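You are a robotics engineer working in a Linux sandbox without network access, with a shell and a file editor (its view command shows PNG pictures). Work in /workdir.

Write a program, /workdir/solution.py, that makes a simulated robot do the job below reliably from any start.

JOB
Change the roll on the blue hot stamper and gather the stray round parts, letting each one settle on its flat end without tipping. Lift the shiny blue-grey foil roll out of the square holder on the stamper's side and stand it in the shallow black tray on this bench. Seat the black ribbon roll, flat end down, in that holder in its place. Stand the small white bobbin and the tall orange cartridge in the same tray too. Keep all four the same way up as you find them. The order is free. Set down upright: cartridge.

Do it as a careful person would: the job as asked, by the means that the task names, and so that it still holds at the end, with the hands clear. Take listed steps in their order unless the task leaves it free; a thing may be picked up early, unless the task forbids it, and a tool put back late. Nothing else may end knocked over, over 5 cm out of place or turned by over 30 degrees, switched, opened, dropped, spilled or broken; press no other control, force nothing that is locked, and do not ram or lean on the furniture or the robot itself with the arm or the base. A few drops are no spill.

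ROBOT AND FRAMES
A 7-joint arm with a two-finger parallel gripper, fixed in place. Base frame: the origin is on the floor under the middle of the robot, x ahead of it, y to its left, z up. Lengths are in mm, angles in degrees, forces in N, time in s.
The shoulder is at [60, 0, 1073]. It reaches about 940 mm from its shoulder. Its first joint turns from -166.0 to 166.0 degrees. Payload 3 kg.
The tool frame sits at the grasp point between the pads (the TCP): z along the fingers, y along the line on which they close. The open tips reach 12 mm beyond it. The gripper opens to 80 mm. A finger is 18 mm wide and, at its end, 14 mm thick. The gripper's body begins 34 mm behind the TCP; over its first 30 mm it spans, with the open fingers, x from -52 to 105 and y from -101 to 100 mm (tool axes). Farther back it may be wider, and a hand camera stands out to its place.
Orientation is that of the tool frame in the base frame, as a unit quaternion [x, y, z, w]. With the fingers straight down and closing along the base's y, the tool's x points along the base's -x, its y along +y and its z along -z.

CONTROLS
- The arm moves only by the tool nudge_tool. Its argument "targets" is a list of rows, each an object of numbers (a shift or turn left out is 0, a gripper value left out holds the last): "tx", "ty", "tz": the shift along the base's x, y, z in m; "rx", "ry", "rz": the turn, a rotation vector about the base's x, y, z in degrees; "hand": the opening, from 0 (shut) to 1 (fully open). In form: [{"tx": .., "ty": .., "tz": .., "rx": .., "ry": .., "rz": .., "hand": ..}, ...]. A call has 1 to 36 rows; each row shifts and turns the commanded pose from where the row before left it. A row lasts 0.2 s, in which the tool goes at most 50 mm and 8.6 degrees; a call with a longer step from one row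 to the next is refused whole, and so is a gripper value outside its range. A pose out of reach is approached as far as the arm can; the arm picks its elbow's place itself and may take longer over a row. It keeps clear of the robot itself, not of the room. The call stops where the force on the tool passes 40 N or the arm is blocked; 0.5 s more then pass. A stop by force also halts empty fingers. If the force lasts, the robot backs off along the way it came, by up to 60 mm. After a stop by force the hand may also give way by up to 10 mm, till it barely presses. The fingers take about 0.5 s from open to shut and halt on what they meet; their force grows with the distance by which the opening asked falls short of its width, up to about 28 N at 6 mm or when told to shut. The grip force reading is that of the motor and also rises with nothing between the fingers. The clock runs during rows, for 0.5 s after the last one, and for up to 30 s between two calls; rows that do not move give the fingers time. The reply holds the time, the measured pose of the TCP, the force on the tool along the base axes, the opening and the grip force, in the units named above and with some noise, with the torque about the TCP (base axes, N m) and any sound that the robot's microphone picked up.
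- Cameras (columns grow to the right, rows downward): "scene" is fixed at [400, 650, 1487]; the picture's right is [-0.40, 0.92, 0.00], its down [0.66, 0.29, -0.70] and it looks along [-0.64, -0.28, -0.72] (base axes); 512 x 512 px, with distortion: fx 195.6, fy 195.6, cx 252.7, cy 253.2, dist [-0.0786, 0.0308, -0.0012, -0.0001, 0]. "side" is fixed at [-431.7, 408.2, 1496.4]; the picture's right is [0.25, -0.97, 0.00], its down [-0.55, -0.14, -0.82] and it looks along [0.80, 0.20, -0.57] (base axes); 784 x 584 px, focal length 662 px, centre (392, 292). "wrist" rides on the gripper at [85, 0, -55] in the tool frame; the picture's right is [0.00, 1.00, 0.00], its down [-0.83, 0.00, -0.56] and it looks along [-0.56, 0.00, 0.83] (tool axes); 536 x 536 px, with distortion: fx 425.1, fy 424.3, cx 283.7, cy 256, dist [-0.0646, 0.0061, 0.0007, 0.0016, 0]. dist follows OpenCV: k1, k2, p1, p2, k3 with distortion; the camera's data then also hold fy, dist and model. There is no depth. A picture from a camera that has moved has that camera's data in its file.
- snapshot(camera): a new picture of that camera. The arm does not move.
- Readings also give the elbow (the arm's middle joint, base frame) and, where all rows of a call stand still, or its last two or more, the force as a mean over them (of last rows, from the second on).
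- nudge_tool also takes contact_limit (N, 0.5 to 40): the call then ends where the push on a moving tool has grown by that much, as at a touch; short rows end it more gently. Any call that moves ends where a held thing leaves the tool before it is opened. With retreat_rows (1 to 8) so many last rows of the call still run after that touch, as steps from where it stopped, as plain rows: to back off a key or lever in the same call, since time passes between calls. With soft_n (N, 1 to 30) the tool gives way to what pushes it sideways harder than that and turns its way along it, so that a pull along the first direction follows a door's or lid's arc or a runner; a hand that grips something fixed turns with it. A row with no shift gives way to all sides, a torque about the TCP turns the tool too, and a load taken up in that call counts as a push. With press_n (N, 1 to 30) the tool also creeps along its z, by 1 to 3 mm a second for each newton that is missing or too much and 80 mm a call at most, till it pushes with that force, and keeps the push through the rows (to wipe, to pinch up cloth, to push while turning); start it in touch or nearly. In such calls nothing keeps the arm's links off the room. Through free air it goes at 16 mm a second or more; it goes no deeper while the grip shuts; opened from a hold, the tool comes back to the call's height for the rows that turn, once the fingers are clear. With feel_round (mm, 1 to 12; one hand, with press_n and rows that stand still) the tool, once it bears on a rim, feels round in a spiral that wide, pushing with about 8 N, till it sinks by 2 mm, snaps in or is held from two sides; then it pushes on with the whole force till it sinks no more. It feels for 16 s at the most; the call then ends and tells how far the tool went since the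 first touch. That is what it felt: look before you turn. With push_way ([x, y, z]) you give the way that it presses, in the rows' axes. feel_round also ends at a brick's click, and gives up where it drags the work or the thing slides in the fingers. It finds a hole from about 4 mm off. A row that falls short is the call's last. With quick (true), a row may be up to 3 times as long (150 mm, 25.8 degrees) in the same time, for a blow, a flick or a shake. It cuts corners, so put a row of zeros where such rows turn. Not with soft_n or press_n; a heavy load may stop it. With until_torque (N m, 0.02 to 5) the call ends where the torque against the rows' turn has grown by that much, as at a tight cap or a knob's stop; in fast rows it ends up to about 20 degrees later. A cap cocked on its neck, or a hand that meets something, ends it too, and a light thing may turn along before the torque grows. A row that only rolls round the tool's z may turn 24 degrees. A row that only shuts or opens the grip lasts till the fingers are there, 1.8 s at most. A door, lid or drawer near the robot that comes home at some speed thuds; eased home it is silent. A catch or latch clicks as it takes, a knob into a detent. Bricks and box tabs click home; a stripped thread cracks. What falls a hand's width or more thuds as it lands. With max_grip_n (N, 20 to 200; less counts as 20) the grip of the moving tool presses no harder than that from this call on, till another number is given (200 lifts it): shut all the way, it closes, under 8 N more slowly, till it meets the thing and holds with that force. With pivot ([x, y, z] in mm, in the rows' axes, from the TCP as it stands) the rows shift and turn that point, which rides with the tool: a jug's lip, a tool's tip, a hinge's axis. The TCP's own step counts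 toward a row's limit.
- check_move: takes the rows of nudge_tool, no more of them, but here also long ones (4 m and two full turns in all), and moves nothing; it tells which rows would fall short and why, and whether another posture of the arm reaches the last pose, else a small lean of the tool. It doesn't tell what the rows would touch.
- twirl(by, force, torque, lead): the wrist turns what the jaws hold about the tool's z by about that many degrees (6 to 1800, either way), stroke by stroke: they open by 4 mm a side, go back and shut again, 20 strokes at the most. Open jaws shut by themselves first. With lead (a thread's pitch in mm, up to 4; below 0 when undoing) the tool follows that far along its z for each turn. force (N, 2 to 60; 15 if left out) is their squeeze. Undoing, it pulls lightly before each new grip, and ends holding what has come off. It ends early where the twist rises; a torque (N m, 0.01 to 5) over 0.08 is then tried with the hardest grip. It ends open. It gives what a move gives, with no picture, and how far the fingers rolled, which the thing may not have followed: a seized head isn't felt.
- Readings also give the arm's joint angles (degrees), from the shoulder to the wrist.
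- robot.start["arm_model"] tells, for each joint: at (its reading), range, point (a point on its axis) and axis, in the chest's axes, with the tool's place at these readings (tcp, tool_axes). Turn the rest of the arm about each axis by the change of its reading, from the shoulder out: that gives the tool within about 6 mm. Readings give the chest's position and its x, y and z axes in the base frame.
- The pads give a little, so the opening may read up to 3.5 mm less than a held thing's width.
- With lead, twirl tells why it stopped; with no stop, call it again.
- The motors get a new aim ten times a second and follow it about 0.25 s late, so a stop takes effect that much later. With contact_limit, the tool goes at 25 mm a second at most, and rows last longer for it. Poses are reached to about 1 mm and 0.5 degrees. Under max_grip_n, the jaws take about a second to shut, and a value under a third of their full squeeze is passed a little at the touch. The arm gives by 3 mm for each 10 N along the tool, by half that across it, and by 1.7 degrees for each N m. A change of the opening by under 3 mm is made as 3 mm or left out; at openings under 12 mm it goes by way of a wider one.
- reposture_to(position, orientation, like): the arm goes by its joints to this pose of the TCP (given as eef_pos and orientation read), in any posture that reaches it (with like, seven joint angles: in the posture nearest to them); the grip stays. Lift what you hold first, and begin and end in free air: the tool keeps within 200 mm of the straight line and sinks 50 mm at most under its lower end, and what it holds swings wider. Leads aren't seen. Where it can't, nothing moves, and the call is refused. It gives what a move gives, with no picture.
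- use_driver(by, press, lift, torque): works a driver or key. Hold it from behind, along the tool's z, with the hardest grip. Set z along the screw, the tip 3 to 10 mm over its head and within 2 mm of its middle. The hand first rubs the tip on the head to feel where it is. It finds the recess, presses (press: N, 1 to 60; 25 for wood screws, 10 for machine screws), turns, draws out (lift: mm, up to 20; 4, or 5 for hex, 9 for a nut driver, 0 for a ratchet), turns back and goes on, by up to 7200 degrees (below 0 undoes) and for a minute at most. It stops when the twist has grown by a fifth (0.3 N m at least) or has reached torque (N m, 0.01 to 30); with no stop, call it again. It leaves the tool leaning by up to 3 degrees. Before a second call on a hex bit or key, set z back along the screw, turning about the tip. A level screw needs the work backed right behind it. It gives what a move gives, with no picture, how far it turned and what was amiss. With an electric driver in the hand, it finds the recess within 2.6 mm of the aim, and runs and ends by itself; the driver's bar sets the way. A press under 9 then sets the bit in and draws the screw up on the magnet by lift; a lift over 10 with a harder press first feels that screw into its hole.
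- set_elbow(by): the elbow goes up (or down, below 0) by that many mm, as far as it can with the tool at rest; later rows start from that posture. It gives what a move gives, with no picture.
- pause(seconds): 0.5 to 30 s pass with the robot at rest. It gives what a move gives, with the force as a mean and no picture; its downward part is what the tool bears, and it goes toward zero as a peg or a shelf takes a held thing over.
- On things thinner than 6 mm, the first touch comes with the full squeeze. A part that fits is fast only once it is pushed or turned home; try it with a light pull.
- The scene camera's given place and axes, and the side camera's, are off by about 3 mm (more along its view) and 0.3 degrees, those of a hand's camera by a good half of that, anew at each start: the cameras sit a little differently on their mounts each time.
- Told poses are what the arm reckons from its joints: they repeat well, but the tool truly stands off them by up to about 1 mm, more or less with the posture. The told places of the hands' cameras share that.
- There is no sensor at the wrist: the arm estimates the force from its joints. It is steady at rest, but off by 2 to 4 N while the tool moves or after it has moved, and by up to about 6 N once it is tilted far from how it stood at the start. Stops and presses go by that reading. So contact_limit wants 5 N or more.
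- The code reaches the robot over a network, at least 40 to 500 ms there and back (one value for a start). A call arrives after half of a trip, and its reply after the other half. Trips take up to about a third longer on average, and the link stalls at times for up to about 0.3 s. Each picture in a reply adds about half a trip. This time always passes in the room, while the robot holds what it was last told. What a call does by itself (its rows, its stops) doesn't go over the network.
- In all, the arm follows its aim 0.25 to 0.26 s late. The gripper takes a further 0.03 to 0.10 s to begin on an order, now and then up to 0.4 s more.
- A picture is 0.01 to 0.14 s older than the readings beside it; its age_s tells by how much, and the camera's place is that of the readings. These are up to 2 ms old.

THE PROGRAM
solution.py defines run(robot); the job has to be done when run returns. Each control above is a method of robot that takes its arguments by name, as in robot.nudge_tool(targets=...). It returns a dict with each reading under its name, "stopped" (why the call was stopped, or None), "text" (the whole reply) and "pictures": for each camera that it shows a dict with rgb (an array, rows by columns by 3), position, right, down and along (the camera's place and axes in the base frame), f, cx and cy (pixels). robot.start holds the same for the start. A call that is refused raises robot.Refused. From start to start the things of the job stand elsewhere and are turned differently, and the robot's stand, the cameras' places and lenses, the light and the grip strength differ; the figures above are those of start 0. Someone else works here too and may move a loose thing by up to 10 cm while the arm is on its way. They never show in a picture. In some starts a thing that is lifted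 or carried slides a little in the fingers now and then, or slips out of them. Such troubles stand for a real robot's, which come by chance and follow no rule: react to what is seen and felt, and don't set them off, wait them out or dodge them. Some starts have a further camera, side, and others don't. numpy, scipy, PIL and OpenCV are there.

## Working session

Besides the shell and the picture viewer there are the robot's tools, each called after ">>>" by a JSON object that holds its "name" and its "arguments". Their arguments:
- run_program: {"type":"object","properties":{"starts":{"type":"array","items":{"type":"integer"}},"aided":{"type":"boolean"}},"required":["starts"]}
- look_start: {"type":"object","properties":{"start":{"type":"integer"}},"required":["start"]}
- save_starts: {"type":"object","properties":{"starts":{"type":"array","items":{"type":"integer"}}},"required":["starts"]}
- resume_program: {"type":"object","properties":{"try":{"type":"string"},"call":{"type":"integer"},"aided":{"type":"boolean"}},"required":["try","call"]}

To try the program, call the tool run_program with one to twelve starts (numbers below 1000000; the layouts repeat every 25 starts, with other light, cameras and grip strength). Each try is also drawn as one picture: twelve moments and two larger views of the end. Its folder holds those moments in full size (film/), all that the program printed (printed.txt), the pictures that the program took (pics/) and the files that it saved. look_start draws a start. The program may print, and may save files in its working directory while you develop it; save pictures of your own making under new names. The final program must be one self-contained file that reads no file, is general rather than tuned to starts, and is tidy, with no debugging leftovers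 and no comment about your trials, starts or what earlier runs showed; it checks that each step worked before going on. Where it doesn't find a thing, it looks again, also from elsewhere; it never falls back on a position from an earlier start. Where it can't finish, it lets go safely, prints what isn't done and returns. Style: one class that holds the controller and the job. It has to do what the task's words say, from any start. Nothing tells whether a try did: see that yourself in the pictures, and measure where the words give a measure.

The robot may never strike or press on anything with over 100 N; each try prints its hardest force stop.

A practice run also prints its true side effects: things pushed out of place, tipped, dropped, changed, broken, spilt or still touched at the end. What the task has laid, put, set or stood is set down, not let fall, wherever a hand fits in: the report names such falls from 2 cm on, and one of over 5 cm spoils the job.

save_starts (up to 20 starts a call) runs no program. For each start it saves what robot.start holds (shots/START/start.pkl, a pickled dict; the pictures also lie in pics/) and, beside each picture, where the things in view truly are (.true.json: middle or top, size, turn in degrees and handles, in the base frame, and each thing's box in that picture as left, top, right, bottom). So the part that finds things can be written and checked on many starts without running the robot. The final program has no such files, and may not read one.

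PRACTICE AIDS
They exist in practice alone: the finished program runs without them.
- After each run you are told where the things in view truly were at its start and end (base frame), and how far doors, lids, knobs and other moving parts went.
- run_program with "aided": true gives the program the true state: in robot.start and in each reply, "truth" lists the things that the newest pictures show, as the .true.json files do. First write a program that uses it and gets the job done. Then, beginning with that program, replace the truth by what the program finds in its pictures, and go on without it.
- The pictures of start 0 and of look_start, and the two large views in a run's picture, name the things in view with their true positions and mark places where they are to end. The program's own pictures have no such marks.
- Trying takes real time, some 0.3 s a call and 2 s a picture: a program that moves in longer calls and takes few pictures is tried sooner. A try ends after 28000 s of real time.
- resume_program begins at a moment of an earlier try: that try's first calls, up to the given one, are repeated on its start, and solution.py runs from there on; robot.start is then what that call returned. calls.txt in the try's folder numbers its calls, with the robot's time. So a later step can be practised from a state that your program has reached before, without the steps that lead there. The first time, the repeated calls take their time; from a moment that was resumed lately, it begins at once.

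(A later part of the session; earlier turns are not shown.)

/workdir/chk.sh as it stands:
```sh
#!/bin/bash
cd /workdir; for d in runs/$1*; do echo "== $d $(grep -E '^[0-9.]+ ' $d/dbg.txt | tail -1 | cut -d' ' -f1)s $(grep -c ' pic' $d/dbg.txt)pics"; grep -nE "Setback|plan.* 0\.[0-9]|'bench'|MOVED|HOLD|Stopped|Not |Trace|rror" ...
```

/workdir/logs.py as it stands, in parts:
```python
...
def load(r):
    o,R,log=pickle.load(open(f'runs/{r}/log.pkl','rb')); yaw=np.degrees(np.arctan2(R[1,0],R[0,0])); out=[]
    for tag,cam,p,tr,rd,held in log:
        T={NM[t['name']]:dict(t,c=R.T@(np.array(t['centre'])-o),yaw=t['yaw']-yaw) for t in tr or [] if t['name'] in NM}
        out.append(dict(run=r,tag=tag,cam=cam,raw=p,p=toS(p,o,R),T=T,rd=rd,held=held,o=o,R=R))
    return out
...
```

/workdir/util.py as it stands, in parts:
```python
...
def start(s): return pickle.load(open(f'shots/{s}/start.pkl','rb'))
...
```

>>> {"name": "run_program", "arguments": {"starts": [17,23,40,41,42,43,44,45], "aided": true}}

```text
start 17: the program ran to its end; ended at 261 s after 120 calls; force stops 0; side effects: none; picture: runs/015_start17/film.png
truly, at the start (base frame, mm): foil roll middle [219.0, 757.0, 983.0], turned -45.0 degrees; tray middle [178.0, 498.0, 754.0], turned 44.0 degrees; ribbon roll middle [365.0, 218.0, 763.0], turned -107.0 degrees; hot stamper foil holder top [219.0, 757.0, 963.0], turned -45.0 degrees; bobbin middle [351.0, 542.0, 759.0], turned -22.0 degrees; glue cartridge middle [429.0, 554.0, 796.0], turned -26.0 degrees; hot staker power switch middle [469.0, 377.0, 1183.0], turned to 0.0 degrees (shut 0.0, open 90.0); hot stamper heat dial middle [41.0, 704.0, 1183.0], turned to 0.0 degrees (shut 0.0, open 240.0); hot staker heat dial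 middle [522.0, 323.0, 1183.0], turned to -0.0 degrees (shut 0.0, open 240.0); hot staker hot head middle [577.0, 426.0, 1034.0], slid to -0.0 (shut 0.0, open 74.0); hot stamper hot head middle [96.0, 808.0, 1032.0], slid to -0.0 (shut 0.0, open 76.0); hot staker left start button middle [371.0, 357.0, 813.0], slid to -0.0 (shut 0.0, open 5.0); hot stamper right start button middle [25.0, 605.0, 813.0], slid to -0.0 (shut 0.0, open 5.0)
truly, at the end (base frame, mm): foil roll middle [184.0, 445.0, 767.0], turned -65.0 degrees; tray middle [178.0, 497.0, 754.0], turned 45.0 degrees; ribbon roll middle [219.0, 756.0, 983.0], turned -113.0 degrees; hot stamper foil holder top [219.0, 757.0, 963.0], turned -45.0 degrees; bobbin middle [220.0, 511.0, 763.0], turned -1.0 degrees; glue cartridge middle [174.0, 562.0, 800.0], turned -26.0 degrees; hot stamper heat dial middle [41.0, 704.0, 1183.0], turned to 0.0 degrees (shut 0.0, open 240.0); hot stamper hot head middle [96.0, 808.0, 1032.0], slid to -0.0 (shut 0.0, open 76.0); set up instruction sleeve middle [440.0, 927.0, 1327.0], turned to 0.0 degrees (shut -20.0, open 50.0); hot staker power switch middle [469.0, 377.0, 1183.0], turned to 0.0 degrees (shut 0.0, open 90.0); hot staker hot head middle [577.0, 426.0, 1034.0], slid to -0.0 (shut 0.0, open 74.0); hot stamper right start button middle [25.0, 605.0, 813.0], slid to -0.0 (shut 0.0, open 5.0); hot stamping instruction sleeve middle [-17.0, 923.0, 1438.0], turned to 0.0 degrees (shut -12.0, open 50.0)
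truly, parts that move: hot staker power switch turns from 0 (shut) to 90 (open) degrees: 0 at the start, 0 to 0 on the way, 0 at the end; hot stamper heat dial turns from 0 (shut) to 240 (open) degrees: 0 at the start, 0 to 0 on the way, 0 at the end; hot staker heat dial turns from 0 (shut) to 240 (open) degrees: -0 at the start, -0 to -0 on the way, -0 at the end; hot staker hot head slides from 0 (shut) to 74 (open) mm: -0 at the start, -0 to -0 on the way, -0 at the end; hot stamper hot head slides from 0 (shut) to 76 (open) mm: -0 at the start, -0 to -0 on the way, -0 at the end; hot staker left start button slides from 0 (shut) to 5 (open) mm: -0 at the start, -0 to -0 on the way, -0 at the end; hot stamper right start button slides from 0 (shut) to 5 (open) mm: -0 at the start, -0 to -0 on the way, -0 at the end; set up instruction sleeve turns from -20 (shut) to 50 (open) degrees: 0 at the start, 0 to 0 on the way, 0 at the end

start 23: the program ran to its end; ended at 387 s after 174 calls; force stops 0; side effects: none; picture: runs/015_start23/film.png
truly, at the start (base frame, mm): foil roll middle [590.0, 580.0, 983.0], turned -90.0 degrees; tray middle [359.0, 409.0, 754.0], turned -102.0 degrees; ribbon roll middle [346.0, 109.0, 763.0], turned 112.0 degrees; hot stamper foil holder top [590.0, 580.0, 963.0], turned -90.0 degrees; bobbin middle [421.0, 267.0, 759.0], turned -126.0 degrees; glue cartridge middle [622.0, 335.0, 796.0], turned -26.0 degrees; hot staker heat dial middle [497.0, 59.0, 1183.0], turned to -0.0 degrees (shut 0.0, open 240.0); hot staker power switch middle [498.0, 135.0, 1183.0], turned to 0.0 degrees (shut 0.0, open 90.0); hot staker hot head middle [610.0, 93.0, 1034.0], slid to -0.0 (shut 0.0, open 74.0); hot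 staker right start button middle [415.0, 0.0, 813.0], slid to -0.0 (shut 0.0, open 5.0)
truly, at the end (base frame, mm): foil roll middle [326.0, 448.0, 767.0], turned 50.0 degrees; tray middle [359.0, 409.0, 754.0], turned -102.0 degrees; ribbon roll middle [592.0, 580.0, 983.0], turned 113.0 degrees; hot stamper foil holder top [590.0, 580.0, 963.0], turned -90.0 degrees; bobbin middle [371.0, 365.0, 763.0], turned -126.0 degrees; glue cartridge middle [418.0, 437.0, 800.0], turned -17.0 degrees; hot stamper heat dial middle [427.0, 669.0, 1183.0], turned to 0.0 degrees (shut 0.0, open 240.0); hot stamper hot head middle [539.0, 704.0, 1032.0], slid to -0.0 (shut 0.0, open 76.0); hot stamper power switch middle [428.0, 745.0, 1183.0], turned to 0.0 degrees (shut 0.0, open 90.0); set up instruction sleeve middle [866.0, 545.0, 1327.0], turned to 0.0 degrees (shut -20.0, open 50.0); hot staker power switch middle [498.0, 135.0, 1183.0], turned to 0.0 degrees (shut 0.0, open 90.0); hot stamper right start button middle [345.0, 610.0, 813.0], slid to -0.0 (shut 0.0, open 5.0)
truly, parts that move: hot staker heat dial turns from 0 (shut) to 240 (open) degrees: -0 at the start, -0 to -0 on the way, -0 at the end; hot staker power switch turns from 0 (shut) to 90 (open) degrees: 0 at the start, 0 to 0 on the way, 0 at the end; hot staker hot head slides from 0 (shut) to 74 (open) mm: -0 at the start, -0 to -0 on the way, -0 at the end; hot staker right start button slides from 0 (shut) to 5 (open) mm: -0 at the start, -0 to -0 on the way, -0 at the end; hot stamper heat dial turns from 0 (shut) to 240 (open) degrees: 0 at the start, 0 to 0 on the way, 0 at the end; hot stamper power switch turns from 0 (shut) to 90 (open) degrees: 0 at the start, 0 to 0 on the way, 0 at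 the end; hot stamper hot head slides from 0 (shut) to 76 (open) mm: -0 at the start, -0 to -0 on the way, -0 at the end; hot staker left start button slides from 0 (shut) to 5 (open) mm: -0 at the start, -0 to -0 on the way, -0 at the end

start 40: the program ran to its end; ended at 247 s after 118 calls; force stops 0; side effects: none; picture: runs/015_start40/film.png
truly, at the start (base frame, mm): foil roll middle [640.0, 430.0, 983.0], turned -90.0 degrees; tray middle [410.0, 303.0, 754.0], turned -166.0 degrees; ribbon roll middle [399.0, 145.0, 763.0], turned -174.0 degrees; hot stamper foil holder top [640.0, 430.0, 963.0], turned -90.0 degrees; bobbin middle [738.0, 211.0, 759.0], turned -3.0 degrees; glue cartridge middle [691.0, 387.0, 796.0], turned -114.0 degrees; hot staker power switch middle [548.0, -15.0, 1183.0], turned to 0.0 degrees (shut 0.0, open 90.0); hot staker heat dial middle [547.0, -91.0, 1183.0], turned to -0.0 degrees (shut 0.0, open 240.0); hot staker hot head middle [660.0, -57.0, 1034.0], slid to -0.0 (shut 0.0, open 74.0); hot stamper heat dial middle [477.0, 519.0, 1183.0], turned to 0.0 degrees (shut 0.0, open 240.0); hot staker left start button middle [465.0, 40.0, 813.0], slid to -0.0 (shut 0.0, open 5.0); hot stamper power switch middle [478.0, 595.0, 1183.0], turned to 0.0 degrees (shut 0.0, open 90.0); hot stamper hot head middle [589.0, 554.0, 1032.0], slid to -0.0 (shut 0.0, open 76.0)
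truly, at the end (base frame, mm): foil roll middle [392.0, 255.0, 767.0], turned -10.0 degrees; tray middle [410.0, 303.0, 754.0], turned -165.0 degrees; ribbon roll middle [641.0, 430.0, 983.0], turned 5.0 degrees; hot stamper foil holder top [640.0, 430.0, 963.0], turned -90.0 degrees; bobbin middle [454.0, 294.0, 763.0], turned -3.0 degrees; glue cartridge middle [438.0, 362.0, 800.0], turned -95.0 degrees; hot stamper heat dial middle [477.0, 519.0, 1183.0], turned to 0.0 degrees (shut 0.0, open 240.0); hot stamper hot head middle [589.0, 554.0, 1032.0], slid to -0.0 (shut 0.0, open 76.0); hot stamper power switch middle [478.0, 595.0, 1183.0], turned to 0.0 degrees (shut 0.0, open 90.0); set up instruction sleeve middle [916.0, 395.0, 1327.0], turned to 0.0 degrees (shut -20.0, open 50.0); hot staker power switch middle [548.0, -15.0, 1183.0], turned to 0.0 degrees (shut 0.0, open 90.0); hot stamper right start button middle [395.0, 460.0, 813.0], slid to -0.0 (shut 0.0, open 5.0)
truly, parts that move: hot staker power switch turns from 0 (shut) to 90 (open) degrees: 0 at the start, 0 to 0 on the way, 0 at the end; hot staker heat dial turns from 0 (shut) to 240 (open) degrees: -0 at the start, -0 to -0 on the way, -0 at the end; hot staker hot head slides from 0 (shut) to 74 (open) mm: -0 at the start, -0 to -0 on the way, -0 at the end; hot stamper heat dial turns from 0 (shut) to 240 (open) degrees: 0 at the start, 0 to 0 on the way, 0 at the end; hot staker left start button slides from 0 (shut) to 5 (open) mm: -0 at the start, -0 to -0 on the way, -0 at the end; hot stamper power switch turns from 0 (shut) to 90 (open) degrees: 0 at the start, 0 to 0 on the way, 0 at the end; hot stamper hot head slides from 0 (shut) to 76 (open) mm: -0 at the start, -0 to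 -0 on the way, -0 at the end; hot stamper right start button slides from 0 (shut) to 5 (open) mm: -0 at the start, -0 to -0 on the way, -0 at the end

start 41: the program ran to its end; ended at 248 s after 118 calls; force stops 0; side effects: none; picture: runs/015_start41/film.png
truly, at the start (base frame, mm): foil roll middle [120.0, 590.0, 983.0], turned 0.0 degrees; tray middle [259.0, 544.0, 754.0], turned -82.0 degrees; ribbon roll middle [602.0, 315.0, 763.0], turned 27.0 degrees; hot stamper foil holder top [120.0, 590.0, 963.0], turned 0.0 degrees; bobbin middle [428.0, 679.0, 759.0], turned -172.0 degrees; glue cartridge middle [442.0, 397.0, 796.0], turned 155.0 degrees; hot stamper hot head middle [-4.0, 539.0, 1032.0], slid to -0.0 (shut 0.0, open 76.0); hot staker power switch middle [565.0, 498.0, 1183.0], turned to 0.0 degrees (shut 0.0, open 90.0); hot stamper right start button middle [90.0, 345.0, 813.0], slid to -0.0 (shut 0.0, open 5.0)
truly, at the end (base frame, mm): foil roll middle [295.0, 580.0, 767.0], turned -20.0 degrees; tray middle [259.0, 544.0, 754.0], turned -82.0 degrees; ribbon roll middle [121.0, 590.0, 983.0], turned 77.0 degrees; hot stamper foil holder top [120.0, 590.0, 963.0], turned 0.0 degrees; bobbin middle [283.0, 508.0, 763.0], turned -101.0 degrees; glue cartridge middle [215.0, 498.0, 800.0], turned 175.0 degrees; hot stamper hot head middle [-4.0, 539.0, 1032.0], slid to -0.0 (shut 0.0, open 76.0); set up instruction sleeve middle [155.0, 866.0, 1327.0], turned to 0.0 degrees (shut -20.0, open 50.0); hot stamping instruction sleeve middle [-165.0, 540.0, 1438.0], turned to 0.0 degrees (shut -12.0, open 50.0); hot staker power switch middle [565.0, 498.0, 1183.0], turned to 0.0 degrees (shut 0.0, open 90.0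); hot stamper right start button middle [90.0, 345.0, 813.0], slid to -0.0 (shut 0.0, open 5.0)
truly, parts that move: hot stamper hot head slides from 0 (shut) to 76 (open) mm: -0 at the start, -0 to -0 on the way, -0 at the end; hot staker power switch turns from 0 (shut) to 90 (open) degrees: 0 at the start, 0 to 0 on the way, 0 at the end; hot stamper right start button slides from 0 (shut) to 5 (open) mm: -0 at the start, -0 to -0 on the way, -0 at the end; hot staker heat dial turns from 0 (shut) to 240 (open) degrees: -0 at the start, -0 to -0 on the way, -0 at the end; hot staker hot head slides from 0 (shut) to 74 (open) mm: -0 at the start, -0 to -0 on the way, -0 at the end; set up instruction sleeve turns from -20 (shut) to 50 (open) degrees: 0 at the start, 0 to 0 on the way, 0 at the end; hot staker left start button slides from 0 (shut) to 5 (open) mm: -0 at the start, -0 to -0 on the way, -0 at the end; hot stamping instruction sleeve turns from -12 (shut) to 50 (open) degrees: 0 at the start, 0 to 0 on the way, 0 at the end

start 42: the program ran to its end; ended at 319 s after 155 calls; force stops 0; side effects: spare cartridge tipped; picture: runs/015_start42/film.png
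truly, at the start (base frame, mm): foil roll middle [219.0, 757.0, 983.0], turned -45.0 degrees; tray middle [178.0, 498.0, 754.0], turned 44.0 degrees; ribbon roll middle [365.0, 218.0, 763.0], turned -107.0 degrees; hot stamper foil holder top [219.0, 757.0, 963.0], turned -45.0 degrees; bobbin middle [351.0, 542.0, 759.0], turned -22.0 degrees; glue cartridge middle [429.0, 554.0, 796.0], turned -26.0 degrees; hot stamper heat dial middle [41.0, 704.0, 1183.0], turned to 0.0 degrees (shut 0.0, open 240.0); hot stamper right start button middle [25.0, 605.0, 813.0], slid to -0.0 (shut 0.0, open 5.0)
truly, at the end (base frame, mm): foil roll middle [184.0, 447.0, 767.0], turned -36.0 degrees; tray middle [178.0, 498.0, 754.0], turned 44.0 degrees; ribbon roll middle [219.0, 756.0, 983.0], turned 37.0 degrees; hot stamper foil holder top [219.0, 757.0, 963.0], turned -45.0 degrees; bobbin middle [220.0, 511.0, 763.0], turned 7.0 degrees; glue cartridge middle [482.0, 566.0, 762.0], turned -49.0 degrees; hot stamper hot head middle [96.0, 808.0, 1032.0], slid to -0.0 (shut 0.0, open 76.0); hot stamping instruction sleeve middle [-17.0, 923.0, 1438.0], turned to 0.0 degrees (shut -12.0, open 50.0); hot stamper right start button middle [25.0, 605.0, 813.0], slid to -0.0 (shut 0.0, open 5.0); hot staker power switch middle [469.0, 377.0, 1183.0], turned to 0.0 degrees (shut 0.0, open 90.0)
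truly, parts that move: hot stamper heat dial turns from 0 (shut) to 240 (open) degrees: 0 at the start, 0 to 0 on the way, 0 at the end; hot stamper right start button slides from 0 (shut) to 5 (open) mm: -0 at the start, -0 to -0 on the way, -0 at the end; hot staker power switch turns from 0 (shut) to 90 (open) degrees: 0 at the start, 0 to 0 on the way, 0 at the end; hot stamper hot head slides from 0 (shut) to 76 (open) mm: -0 at the start, -0 to -0 on the way, -0 at the end; hot staker heat dial turns from 0 (shut) to 240 (open) degrees: -0 at the start, -0 to -0 on the way, -0 at the end; hot staker hot head slides from 0 (shut) to 74 (open) mm: -0 at the start, -0 to -0 on the way, -0 at the end; hot staker left start button slides from 0 (shut) to 5 (open) mm: -0 at the start, -0 to -0 on the way, -0 at the end; hot stamping instruction sleeve turns from -12 (shut) to 50 (open) degrees: 0 at the start, 0 to 0 on the way, 0 at the end

start 43: the program ran to its end; ended at 283 s after 131 calls; force stops 0; side effects: none; picture: runs/015_start43/film.png
truly, at the start (base frame, mm): foil roll middle [78.0, 827.0, 983.0], turned -45.0 degrees; tray middle [100.0, 517.0, 754.0], turned 62.0 degrees; ribbon roll middle [208.0, 335.0, 763.0], turned 14.0 degrees; hot stamper foil holder top [78.0, 827.0, 963.0], turned -45.0 degrees; bobbin middle [132.0, 753.0, 759.0], turned -135.0 degrees; glue cartridge middle [214.0, 865.0, 796.0], turned -5.0 degrees; hot staker power switch middle [328.0, 448.0, 1183.0], turned to 0.0 degrees (shut 0.0, open 90.0); hot staker heat dial middle [381.0, 393.0, 1183.0], turned to -0.0 degrees (shut 0.0, open 240.0); hot staker hot head middle [436.0, 497.0, 1034.0], slid to -0.0 (shut 0.0, open 74.0)
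truly, at the end (base frame, mm): foil roll middle [48.0, 507.0, 767.0], turned 35.0 degrees; tray middle [100.0, 517.0, 754.0], turned 62.0 degrees; ribbon roll middle [78.0, 828.0, 983.0], turned 94.0 degrees; hot stamper foil holder top [78.0, 827.0, 963.0], turned -45.0 degrees; bobbin middle [99.0, 562.0, 763.0], turned -145.0 degrees; glue cartridge middle [144.0, 495.0, 800.0], turned 5.0 degrees; hot stamper heat dial middle [-100.0, 775.0, 1183.0], turned to 0.0 degrees (shut 0.0, open 240.0); hot stamper hot head middle [-46.0, 879.0, 1032.0], slid to -0.0 (shut 0.0, open 76.0); hot stamper power switch middle [-153.0, 830.0, 1183.0], turned to 0.0 degrees (shut 0.0, open 90.0); set up instruction sleeve middle [298.0, 998.0, 1327.0], turned to 0.0 degrees (shut -20.0, open 50.0); hot stamping instruction sleeve middle [-159.0, 993.0, 1438.0], turned to 0.0 degrees (shut -12.0, open 50.0); hot staker power switch middle [328.0, 448.0, 1183.0], turned to 0.0 degrees (shut 0.0, open 90.0); hot stamper right start button middle [-117.0, 675.0, 813.0], slid to -0.0 (shut 0.0, open 5.0)
truly, parts that move: hot staker power switch turns from 0 (shut) to 90 (open) degrees: 0 at the start, 0 to 0 on the way, 0 at the end; hot staker heat dial turns from 0 (shut) to 240 (open) degrees: -0 at the start, -0 to -0 on the way, -0 at the end; hot staker hot head slides from 0 (shut) to 74 (open) mm: -0 at the start, -0 to -0 on the way, -0 at the end; hot staker left start button slides from 0 (shut) to 5 (open) mm: -0 at the start, -0 to -0 on the way, -0 at the end; hot staker right start button slides from 0 (shut) to 5 (open) mm: -0 at the start, -0 to -0 on the way, -0 at the end; hot stamper heat dial turns from 0 (shut) to 240 (open) degrees: 0 at the start, 0 to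 0 on the way, 0 at the end; hot stamper hot head slides from 0 (shut) to 76 (open) mm: -0 at the start, -0 to -0 on the way, -0 at the end; hot stamper power switch turns from 0 (shut) to 90 (open) degrees: 0 at the start, 0 to 0 on the way, 0 at the end

start 44: the program ran to its end; ended at 275 s after 130 calls; force stops 0; side effects: none; picture: runs/015_start44/film.png
truly, at the start (base frame, mm): foil roll middle [640.0, 530.0, 983.0], turned -90.0 degrees; tray middle [562.0, 425.0, 754.0], turned 19.0 degrees; ribbon roll middle [342.0, 49.0, 763.0], turned 5.0 degrees; hot stamper foil holder top [640.0, 530.0, 963.0], turned -90.0 degrees; bobbin middle [351.0, 366.0, 759.0], turned -54.0 degrees; glue cartridge middle [675.0, 219.0, 796.0], turned 158.0 degrees; hot stamper heat dial middle [477.0, 619.0, 1183.0], turned to 0.0 degrees (shut 0.0, open 240.0); hot stamper power switch middle [478.0, 695.0, 1183.0], turned to 0.0 degrees (shut 0.0, open 90.0); hot stamper hot head middle [589.0, 654.0, 1032.0], slid to -0.0 (shut 0.0, open 76.0)
truly, at the end (base frame, mm): foil roll middle [598.0, 419.0, 767.0], turned 1.0 degrees; tray middle [562.0, 425.0, 754.0], turned 19.0 degrees; ribbon roll middle [641.0, 528.0, 983.0], turned 135.0 degrees; hot stamper foil holder top [640.0, 530.0, 963.0], turned -90.0 degrees; bobbin middle [532.0, 392.0, 763.0], turned -52.0 degrees; glue cartridge middle [509.0, 459.0, 800.0], turned -91.0 degrees; hot staker power switch middle [548.0, 85.0, 1183.0], turned to 0.0 degrees (shut 0.0, open 90.0); hot stamper heat dial middle [477.0, 619.0, 1183.0], turned to 0.0 degrees (shut 0.0, open 240.0); hot staker heat dial middle [547.0, 9.0, 1183.0], turned to -0.0 degrees (shut 0.0, open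 240.0); hot stamper hot head middle [589.0, 654.0, 1032.0], slid to -0.0 (shut 0.0, open 76.0); hot stamper power switch middle [478.0, 695.0, 1183.0], turned to 0.0 degrees (shut 0.0, open 90.0); hot staker hot head middle [660.0, 43.0, 1034.0], slid to -0.0 (shut 0.0, open 74.0); hot staker left start button middle [465.0, 140.0, 813.0], slid to -0.0 (shut 0.0, open 5.0); hot stamper right start button middle [395.0, 560.0, 813.0], slid to -0.0 (shut 0.0, open 5.0)
truly, parts that move: hot stamper heat dial turns from 0 (shut) to 240 (open) degrees: 0 at the start, 0 to 0 on the way, 0 at the end; hot stamper power switch turns from 0 (shut) to 90 (open) degrees: 0 at the start, 0 to 0 on the way, 0 at the end; hot stamper hot head slides from 0 (shut) to 76 (open) mm: -0 at the start, -0 to -0 on the way, -0 at the end; hot stamper right start button slides from 0 (shut) to 5 (open) mm: -0 at the start, -0 to -0 on the way, -0 at the end; hot staker power switch turns from 0 (shut) to 90 (open) degrees: 0 at the start, 0 to 0 on the way, 0 at the end; hot stamper left start button slides from 0 (shut) to 5 (open) mm: -0 at the start, -0 to -0 on the way, -0 at the end; hot staker heat dial turns from 0 (shut) to 240 (open) degrees: -0 at the start, -0 to -0 on the way, -0 at the end; hot staker hot head slides from 0 (shut) to 74 (open) mm: -0 at the start, -0 to -0 on the way, -0 at the end

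start 45: the program ran to its end; ended at 293 s after 136 calls; force stops 0; side effects: none; picture: runs/015_start45/film.png
truly, at the start (base frame, mm): foil roll middle [790.0, 280.0, 983.0], turned -90.0 degrees; tray middle [683.0, 84.0, 754.0], turned -89.0 degrees; ribbon roll middle [533.0, -235.0, 763.0], turned 149.0 degrees; hot stamper foil holder top [790.0, 280.0, 963.0], turned -90.0 degrees; bobbin middle [727.0, -59.0, 759.0], turned 62.0 degrees; glue cartridge middle [931.0, 73.0, 796.0], turned -83.0 degrees; hot stamper heat dial middle [627.0, 369.0, 1183.0], turned to 0.0 degrees (shut 0.0, open 240.0); hot stamper power switch middle [628.0, 445.0, 1183.0], turned to 0.0 degrees (shut 0.0, open 90.0); hot stamper hot head middle [739.0, 404.0, 1032.0], slid to -0.0 (shut 0.0, open 76.0)
truly, at the end (base frame, mm): foil roll middle [642.0, 117.0, 767.0], turned -110.0 degrees; tray middle [682.0, 85.0, 754.0], turned -89.0 degrees; ribbon roll middle [791.0, 279.0, 983.0], turned 179.0 degrees; hot stamper foil holder top [790.0, 280.0, 963.0], turned -90.0 degrees; bobbin middle [665.0, 46.0, 763.0], turned 62.0 degrees; glue cartridge middle [735.0, 88.0, 800.0], turned -82.0 degrees; hot stamper heat dial middle [627.0, 369.0, 1183.0], turned to 0.0 degrees (shut 0.0, open 240.0); hot stamper hot head middle [739.0, 404.0, 1032.0], slid to -0.0 (shut 0.0, open 76.0); hot stamper power switch middle [628.0, 445.0, 1183.0], turned to 0.0 degrees (shut 0.0, open 90.0); set up instruction sleeve middle [1066.0, 245.0, 1327.0], turned to 0.0 degrees (shut -20.0, open 50.0); hot staker power switch middle [698.0, -165.0, 1183.0], turned to 0.0 degrees (shut 0.0, open 90.0); hot stamping instruction sleeve middle [740.0,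 565.0, 1438.0], turned to 0.0 degrees (shut -12.0, open 50.0); hot stamper right start button middle [545.0, 310.0, 813.0], slid to -0.0 (shut 0.0, open 5.0)
truly, parts that move: hot stamper heat dial turns from 0 (shut) to 240 (open) degrees: 0 at the start, 0 to 0 on the way, 0 at the end; hot stamper power switch turns from 0 (shut) to 90 (open) degrees: 0 at the start, 0 to 0 on the way, 0 at the end; hot stamper hot head slides from 0 (shut) to 76 (open) mm: -0 at the start, -0 to -0 on the way, -0 at the end; hot stamper right start button slides from 0 (shut) to 5 (open) mm: -0 at the start, -0 to -0 on the way, -0 at the end; hot staker heat dial turns from 0 (shut) to 240 (open) degrees: -0 at the start, -0 to -0 on the way, -0 at the end; hot staker hot head slides from 0 (shut) to 74 (open) mm: -0 at the start, -0 to -0 on the way, -0 at the end; hot staker left start button slides from 0 (shut) to 5 (open) mm: -0 at the start, -0 to -0 on the way, -0 at the end; set up instruction sleeve turns from -20 (shut) to 50 (open) degrees: 0 at the start, 0 to 0 on the way, 0 at the end
```

```bash
cd /workdir && ./chk.sh 015 14; grep -A2 SHORT runs/015*/dbg.txt | cut -c1-900; grep -n -B22 -A8 -m1 "Setback.*cartridge" runs/015_start42/dbg.txt | cut -c1-150
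```

```text
== runs/015_start17 260.4s 48pics
== runs/015_start23 387.2s 64pics
58:plan plan_fetch ('ribbon roll', 'holder', 10.5) 0.6
70:Setback: the arm fell short.
98:plan plan_fetch ('ribbon roll', 'holder', 10.5) 0.3
111:Setback: the ribbon roll slipped out of the fingers.
125:plan plan_carry ('ribbon roll', 'holder') 0.6
131:Setback: the ribbon roll slipped out of the fingers.
== runs/015_start40 246.3s 48pics
67:plan plan_carry ('ribbon roll', 'holder') 0.6
== runs/015_start41 247.7s 48pics
31:plan plan_fetch ('foil roll', 'tray', 10.5) 0.6
== runs/015_start42 318.7s 64pics
46:Setback: the foil roll slipped out of the fingers.
91:Setback: the ribbon roll slipped out of the fingers.
93:   TRUTH MOVED cartridge [291.   8. 796.] [320.  54. 762.] 90
120:Setback: no way to the cartridge.
123:Setback: no way to the cartridge.
126:Setback: no way to the cartridge.
129:Setback: no way to the cartridge.
132:Setback: no way to the cartridge.
135:Setback: no way to the cartridge.
138:Setback: no way to the cartridge.
141:Setback: no way to the cartridge.
144:Setback: no way to the cartridge.
147:Setback: no way to the cartridge.
150:Setback: no way to the cartridge.
== runs/015_start43 282.9s 50pics
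68:Setback: the arm fell short.
71:plan plan_fetch ('ribbon roll', 'holder', 10.5) 0.6
82:plan plan_carry ('ribbon roll', 'holder') 0.3
== runs/015_start44 274.8s 51pics
14:   TRUTH MOVED bobbin [ 161. -289.  759.] [ 228. -249.  759.] 0
16:Setback: the bobbin has moved.
== runs/015_start45 293.2s 53pics
10:plan plan_fetch ('bobbin', 'tray', 3.0) 0.3
64:   TRUTH MOVED ribbon roll [ 517. -256.  763.] [ 567. -284.  763.] 0
66:Setback: the ribbon roll has moved.
runs/015_start23/dbg.txt:159.4 SHORT [ 425.1 -248.9  829.5 -101.4   36.5] F[-0.2, 2.0, -0.2] w75.8 
runs/015_start23/dbg.txt-[[169.5, -71.2, 1171.0, 120.3, -26.0], [172.7, -74.1, 953.6, -110.0, 13.2], [465.6, -276.0, 809.3, -100.0, 40.0]] [-87.8 -22.7 151.2 173.8  51.  -32.8  29.5] time_s: 159.4
runs/015_start23/dbg.txt-eef_pos: [342.8, 153.0, 829.5]
--
runs/015_start43/dbg.txt:141.8 SHORT [ 419.5 -293.7  852.4  -96.9   35.3] F[-0.6, 0.1, 2.4] w75.9 
runs/015_start43/dbg.txt-[[180.1, -127.7, 1170.4, 89.7, -34.0], [233.0, -170.6, 1096.4, -45.7, 39.8], [431.9, -301.6, 838.0, -100.0, 35.0]] [130.   14.4 -28.3 173.8  51.  -32.9  15.8] time_s: 141.8
runs/015_start43/dbg.txt-eef_pos: [165.2, 321.4, 852.4]
98-228.6 pic40 close_in [285.4 -84.5 793.8  19.9 -54.9] F[-0.6, 2.1, -0.2] w75.8 
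99-    True unsure []  foi=1.3 tra=1.5 rib=0.6 bob=1.4 car=1.3/t90 
100-230.6 pic41 close_in [304.7 -77.7 778.8  20.5 -54.8] F[-0.1, 0.8, 0.8] w75.8 
101-    True unsure []  foi=1.3 tra=1.5 rib=0.7 bob=1.4 car=1.3/t90 
102-232.3 pic42 close_in [313.4 -73.1 772.9  20.  -55. ] F[-0.1, -0.7, 1.0] w75.8 
103-    True unsure []  foi=1.3 tra=1.5 rib=0.5 bob=1.4 car=1.3/t90 
104-236.5 pic43 fetch [313.2 -74.3 804.   20.  -55. ] F[0.1, 0.4, -0.9] w53.0 
105-    False unsure []  foi=1.3 tra=1.5 rib=0.2 bob=1.4 car=1.3/t90 
106-plan plan_carry ('ribbon roll', 'holder') 1.0
107-243.1 pic44 deliver [180.2 -60.4 952.9  56.9 -54.9] F[-0.4, -0.1, -1.3] w53.0 
108-    False unsure []  foi=1.3 tra=1.5 rib=0.3 bob=1.4 car=1.3/t90 
109-249.8 pic45 deliver [  92.4  -23.4 1045.2  118.2  -55. ] F[-0.8, 1.5, -1.4] w53.0 
110-    False unsure []  foi=1.3 tra=1.5 rib=0.6 bob=1.4 car=1.3/t90 
111-253.3 pic46 let_down [  -0.3    0.4 1025.5  140.   -55.5] F[-0.8, 2.4, -1.4] w53.0 
112-    False unsure []  foi=1.3 tra=1.5 rib=0.8 bob=1.4 car=1.3/t90 
113-255.7 pic47 let_down [   0.6    1.  1010.5  139.9  -55.5] F[-0.7, 1.5, -1.3] w53.0 
114-    False unsure []  foi=1.3 tra=1.5 rib=0.8 bob=1.4 car=1.3/t90 
115-261.2 stop [  0.5   0.7 993.  140.  -55.5] F[-0.9, 2.0, 0.7] w53.0 stopped in row 21: the force on the tool changed by as much as was asked; the c
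116-265.9 pic48 deliver [  41.3  -33.4 1045.8  140.   -55.5] F[-2.6, 1.6, -0.5] w66.0 
117-    True unsure []  foi=1.3 tra=1.5 rib=0.5 bob=1.4 car=1.3/t90 
118-275.7 pic49 survey [ 160.1 -123.4 1169.7   59.8  -34. ] F[0.8, 0.5, -0.5] w80.0 
119-    False unsure []  foi=1.3 tra=1.9 rib=0.5 bob=1.4 car=1.3/t90 
120:Setback: no way to the cartridge.
121-278.6 pic50 survey [ 161.  -122.4 1169.7   59.8  -34. ] F[0.6, 0.3, -0.6] w80.0 
122-    False unsure []  foi=1.3 tra=2.0 rib=0.5 bob=1.4 car=1.3/t90 
123-Setback: no way to the cartridge.
124-281.8 pic51 survey [ 161.8 -123.3 1169.7   60.3  -33.9] F[0.7, 0.9, -0.7] w80.0 
125-    False unsure []  foi=1.3 tra=2.2 rib=0.5 bob=1.4 car=1.3/t90 
126-Setback: no way to the cartridge.
127-284.6 pic52 survey [ 161.  -122.6 1170.8   59.7  -34. ] F[0.1, 0.0, 0.5] w80.0 
128-    False unsure []  foi=1.3 tra=2.1 rib=0.5 bob=1.4 car=1.3/t90 
```

```bash
cd /workdir && sed -n '42,48p;84,95p' runs/015_start42/dbg.txt | cut -c1-150; sed -n '108,133p' runs/015_start23/dbg.txt | grep -vE "close_in|True unsure \[\]" | cut -c1-150; grep -A16 -m1 SHORT runs/015_start43/dbg.txt | tail -3 | cut -c1-300; python3 - <<'E'
import pickle
s=pickle.load(open('/workdir/shots/0/start.pkl','rb')); print(s['arm_model']['range'])
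E
```

```text
plan plan_carry ('foil roll', 'tray') 1.0
95.2 pic18 deliver [  80.4  -22.6 1031.5  -30.1   34.9] F[-2.5, 1.5, -0.9] w55.1 
    False unsure []  foi=4.6 tra=1.7 rib=3.7 bob=1.4 car=3.4 
100.2 stop [192.  -78.2 888.4 -36.1  35.6] F[-0.8, 2.0, 0.2] w0.0 stopped in row 18: the held thing left the tool; the commanded pose is now the measu
Setback: the foil roll slipped out of the fingers.
107.8 pic19 survey [ 146.8 -109.5 1170.2   30.   -33.7] F[0.7, 0.2, 0.6] w79.4 
    False unsure ['rib']  foi=0.7 tra=0.8 rib=3.7 bob=1.6 car=0.8 
    True unsure []  foi=0.2 tra=1.3 rib=0.4 bob=1.6 car=0.8 
192.2 pic36 fetch [ 485.3 -274.7  805.2  -49.9   34.8] F[-0.6, 1.5, -0.3] w53.0 
    False unsure []  foi=0.2 tra=1.3 rib=0.4 bob=1.6 car=0.8 
plan plan_carry ('ribbon roll', 'holder') 1.0
197.9 pic37 deliver [ 337.2 -264.2  811.3  -41.    35. ] F[-0.9, 1.4, -1.7] w53.0 
    False unsure []  foi=0.2 tra=1.3 rib=0.3 bob=1.6 car=0.8 
205.3 stop [ 184.7  -20.1 1020.1  -37.4   34.4] F[0.4, 1.6, -0.3] w0.0 stopped in row 31: the held thing left the tool; the commanded pose is now the 
Setback: the ribbon roll slipped out of the fingers.
212.3 pic38 survey [ 142.9 -100.1 1169.4   15.   -34.1] F[0.5, 0.9, 0.4] w79.8 
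   TRUTH MOVED cartridge [291.   8. 796.] [320.  54. 762.] 90
    False unsure []  foi=1.3 tra=1.5 rib=0.5 bob=1.4 car=1.3/t90 
plan plan_fetch ('ribbon roll', 'holder', 10.5) 1.0
    False unsure []  foi=1.5 tra=1.7 rib=1.6 bob=1.1 car=0.6 
plan plan_carry ('ribbon roll', 'holder') 1.0
255.2 stop [ 387.3 -259.   805.8 -118.5   34.5] F[-0.1, 1.6, 0.4] w0.0 stopped in row 9: the held thing left the tool; the commanded pose is now the m
Setback: the ribbon roll slipped out of the fingers.
267.4 pic42 survey [ 146.4 -109.6 1169.8   29.6  -34.1] F[-0.2, -0.7, 0.8] w79.9 
    False unsure []  foi=2.2 tra=1.9 rib=1.4 bob=2.3 car=1.9 
plan plan_fetch ('ribbon roll', 'holder', 10.5) 1.0
290.9 pic47 fetch [ 422.9 -251.1  804.3   59.9  -55.2] F[-0.4, 1.3, -0.1] w53.5 
    False unsure []  foi=2.2 tra=1.9 rib=0.7 bob=2.3 car=1.9 
plan plan_carry ('ribbon roll', 'holder') 0.6
297.0 pic48 deliver [ 315.6 -243.8  807.6   73.3  -54. ] F[-0.2, -1.7, -0.2] w53.5 
    False unsure []  foi=2.2 tra=1.9 rib=1.6 bob=2.3 car=1.9 
304.0 pic49 deliver [235.  -16.9 998.8  93.6 -54.7] F[-0.1, -0.6, -0.4] w53.5 
    False unsure []  foi=2.2 tra=1.9 rib=1.4 bob=2.3 car=1.9 
307.9 stop [  99.2   -6.  1012.8  117.3  -54.6] F[-1.8, -0.3, 1.0] w0.0 stopped in row 13: the held thing left the tool; the commanded pose is now the
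Setback: the ribbon roll slipped out of the fingers.
314.4 pic50 survey [ 179.9 -186.6 1160.3   90.4  -41.8] F[-0.5, 1.0, 0.5] w79.9 
    False unsure []  foi=1.3 tra=1.4 rib=0.7 bob=1.3 car=0.8 
plan plan_fetch ('ribbon roll', 'holder', 10.5) 0.6
165.0 pic25 close_in [ 433.4 -287.8  803.4   79.8  -49.8] F[-1.1, -0.6, 0.7] w75.9 
    True unsure []  foi=0.4 tra=1.0 rib=0.9 bob=1.7 car=0.7 
[[-164.0, 164.0], [-99.0, 99.0], [-164.0, 164.0], [6.0, 174.0], [-164.0, 164.0], [-33.0, 179.0], [-209.0, 119.0]]
```

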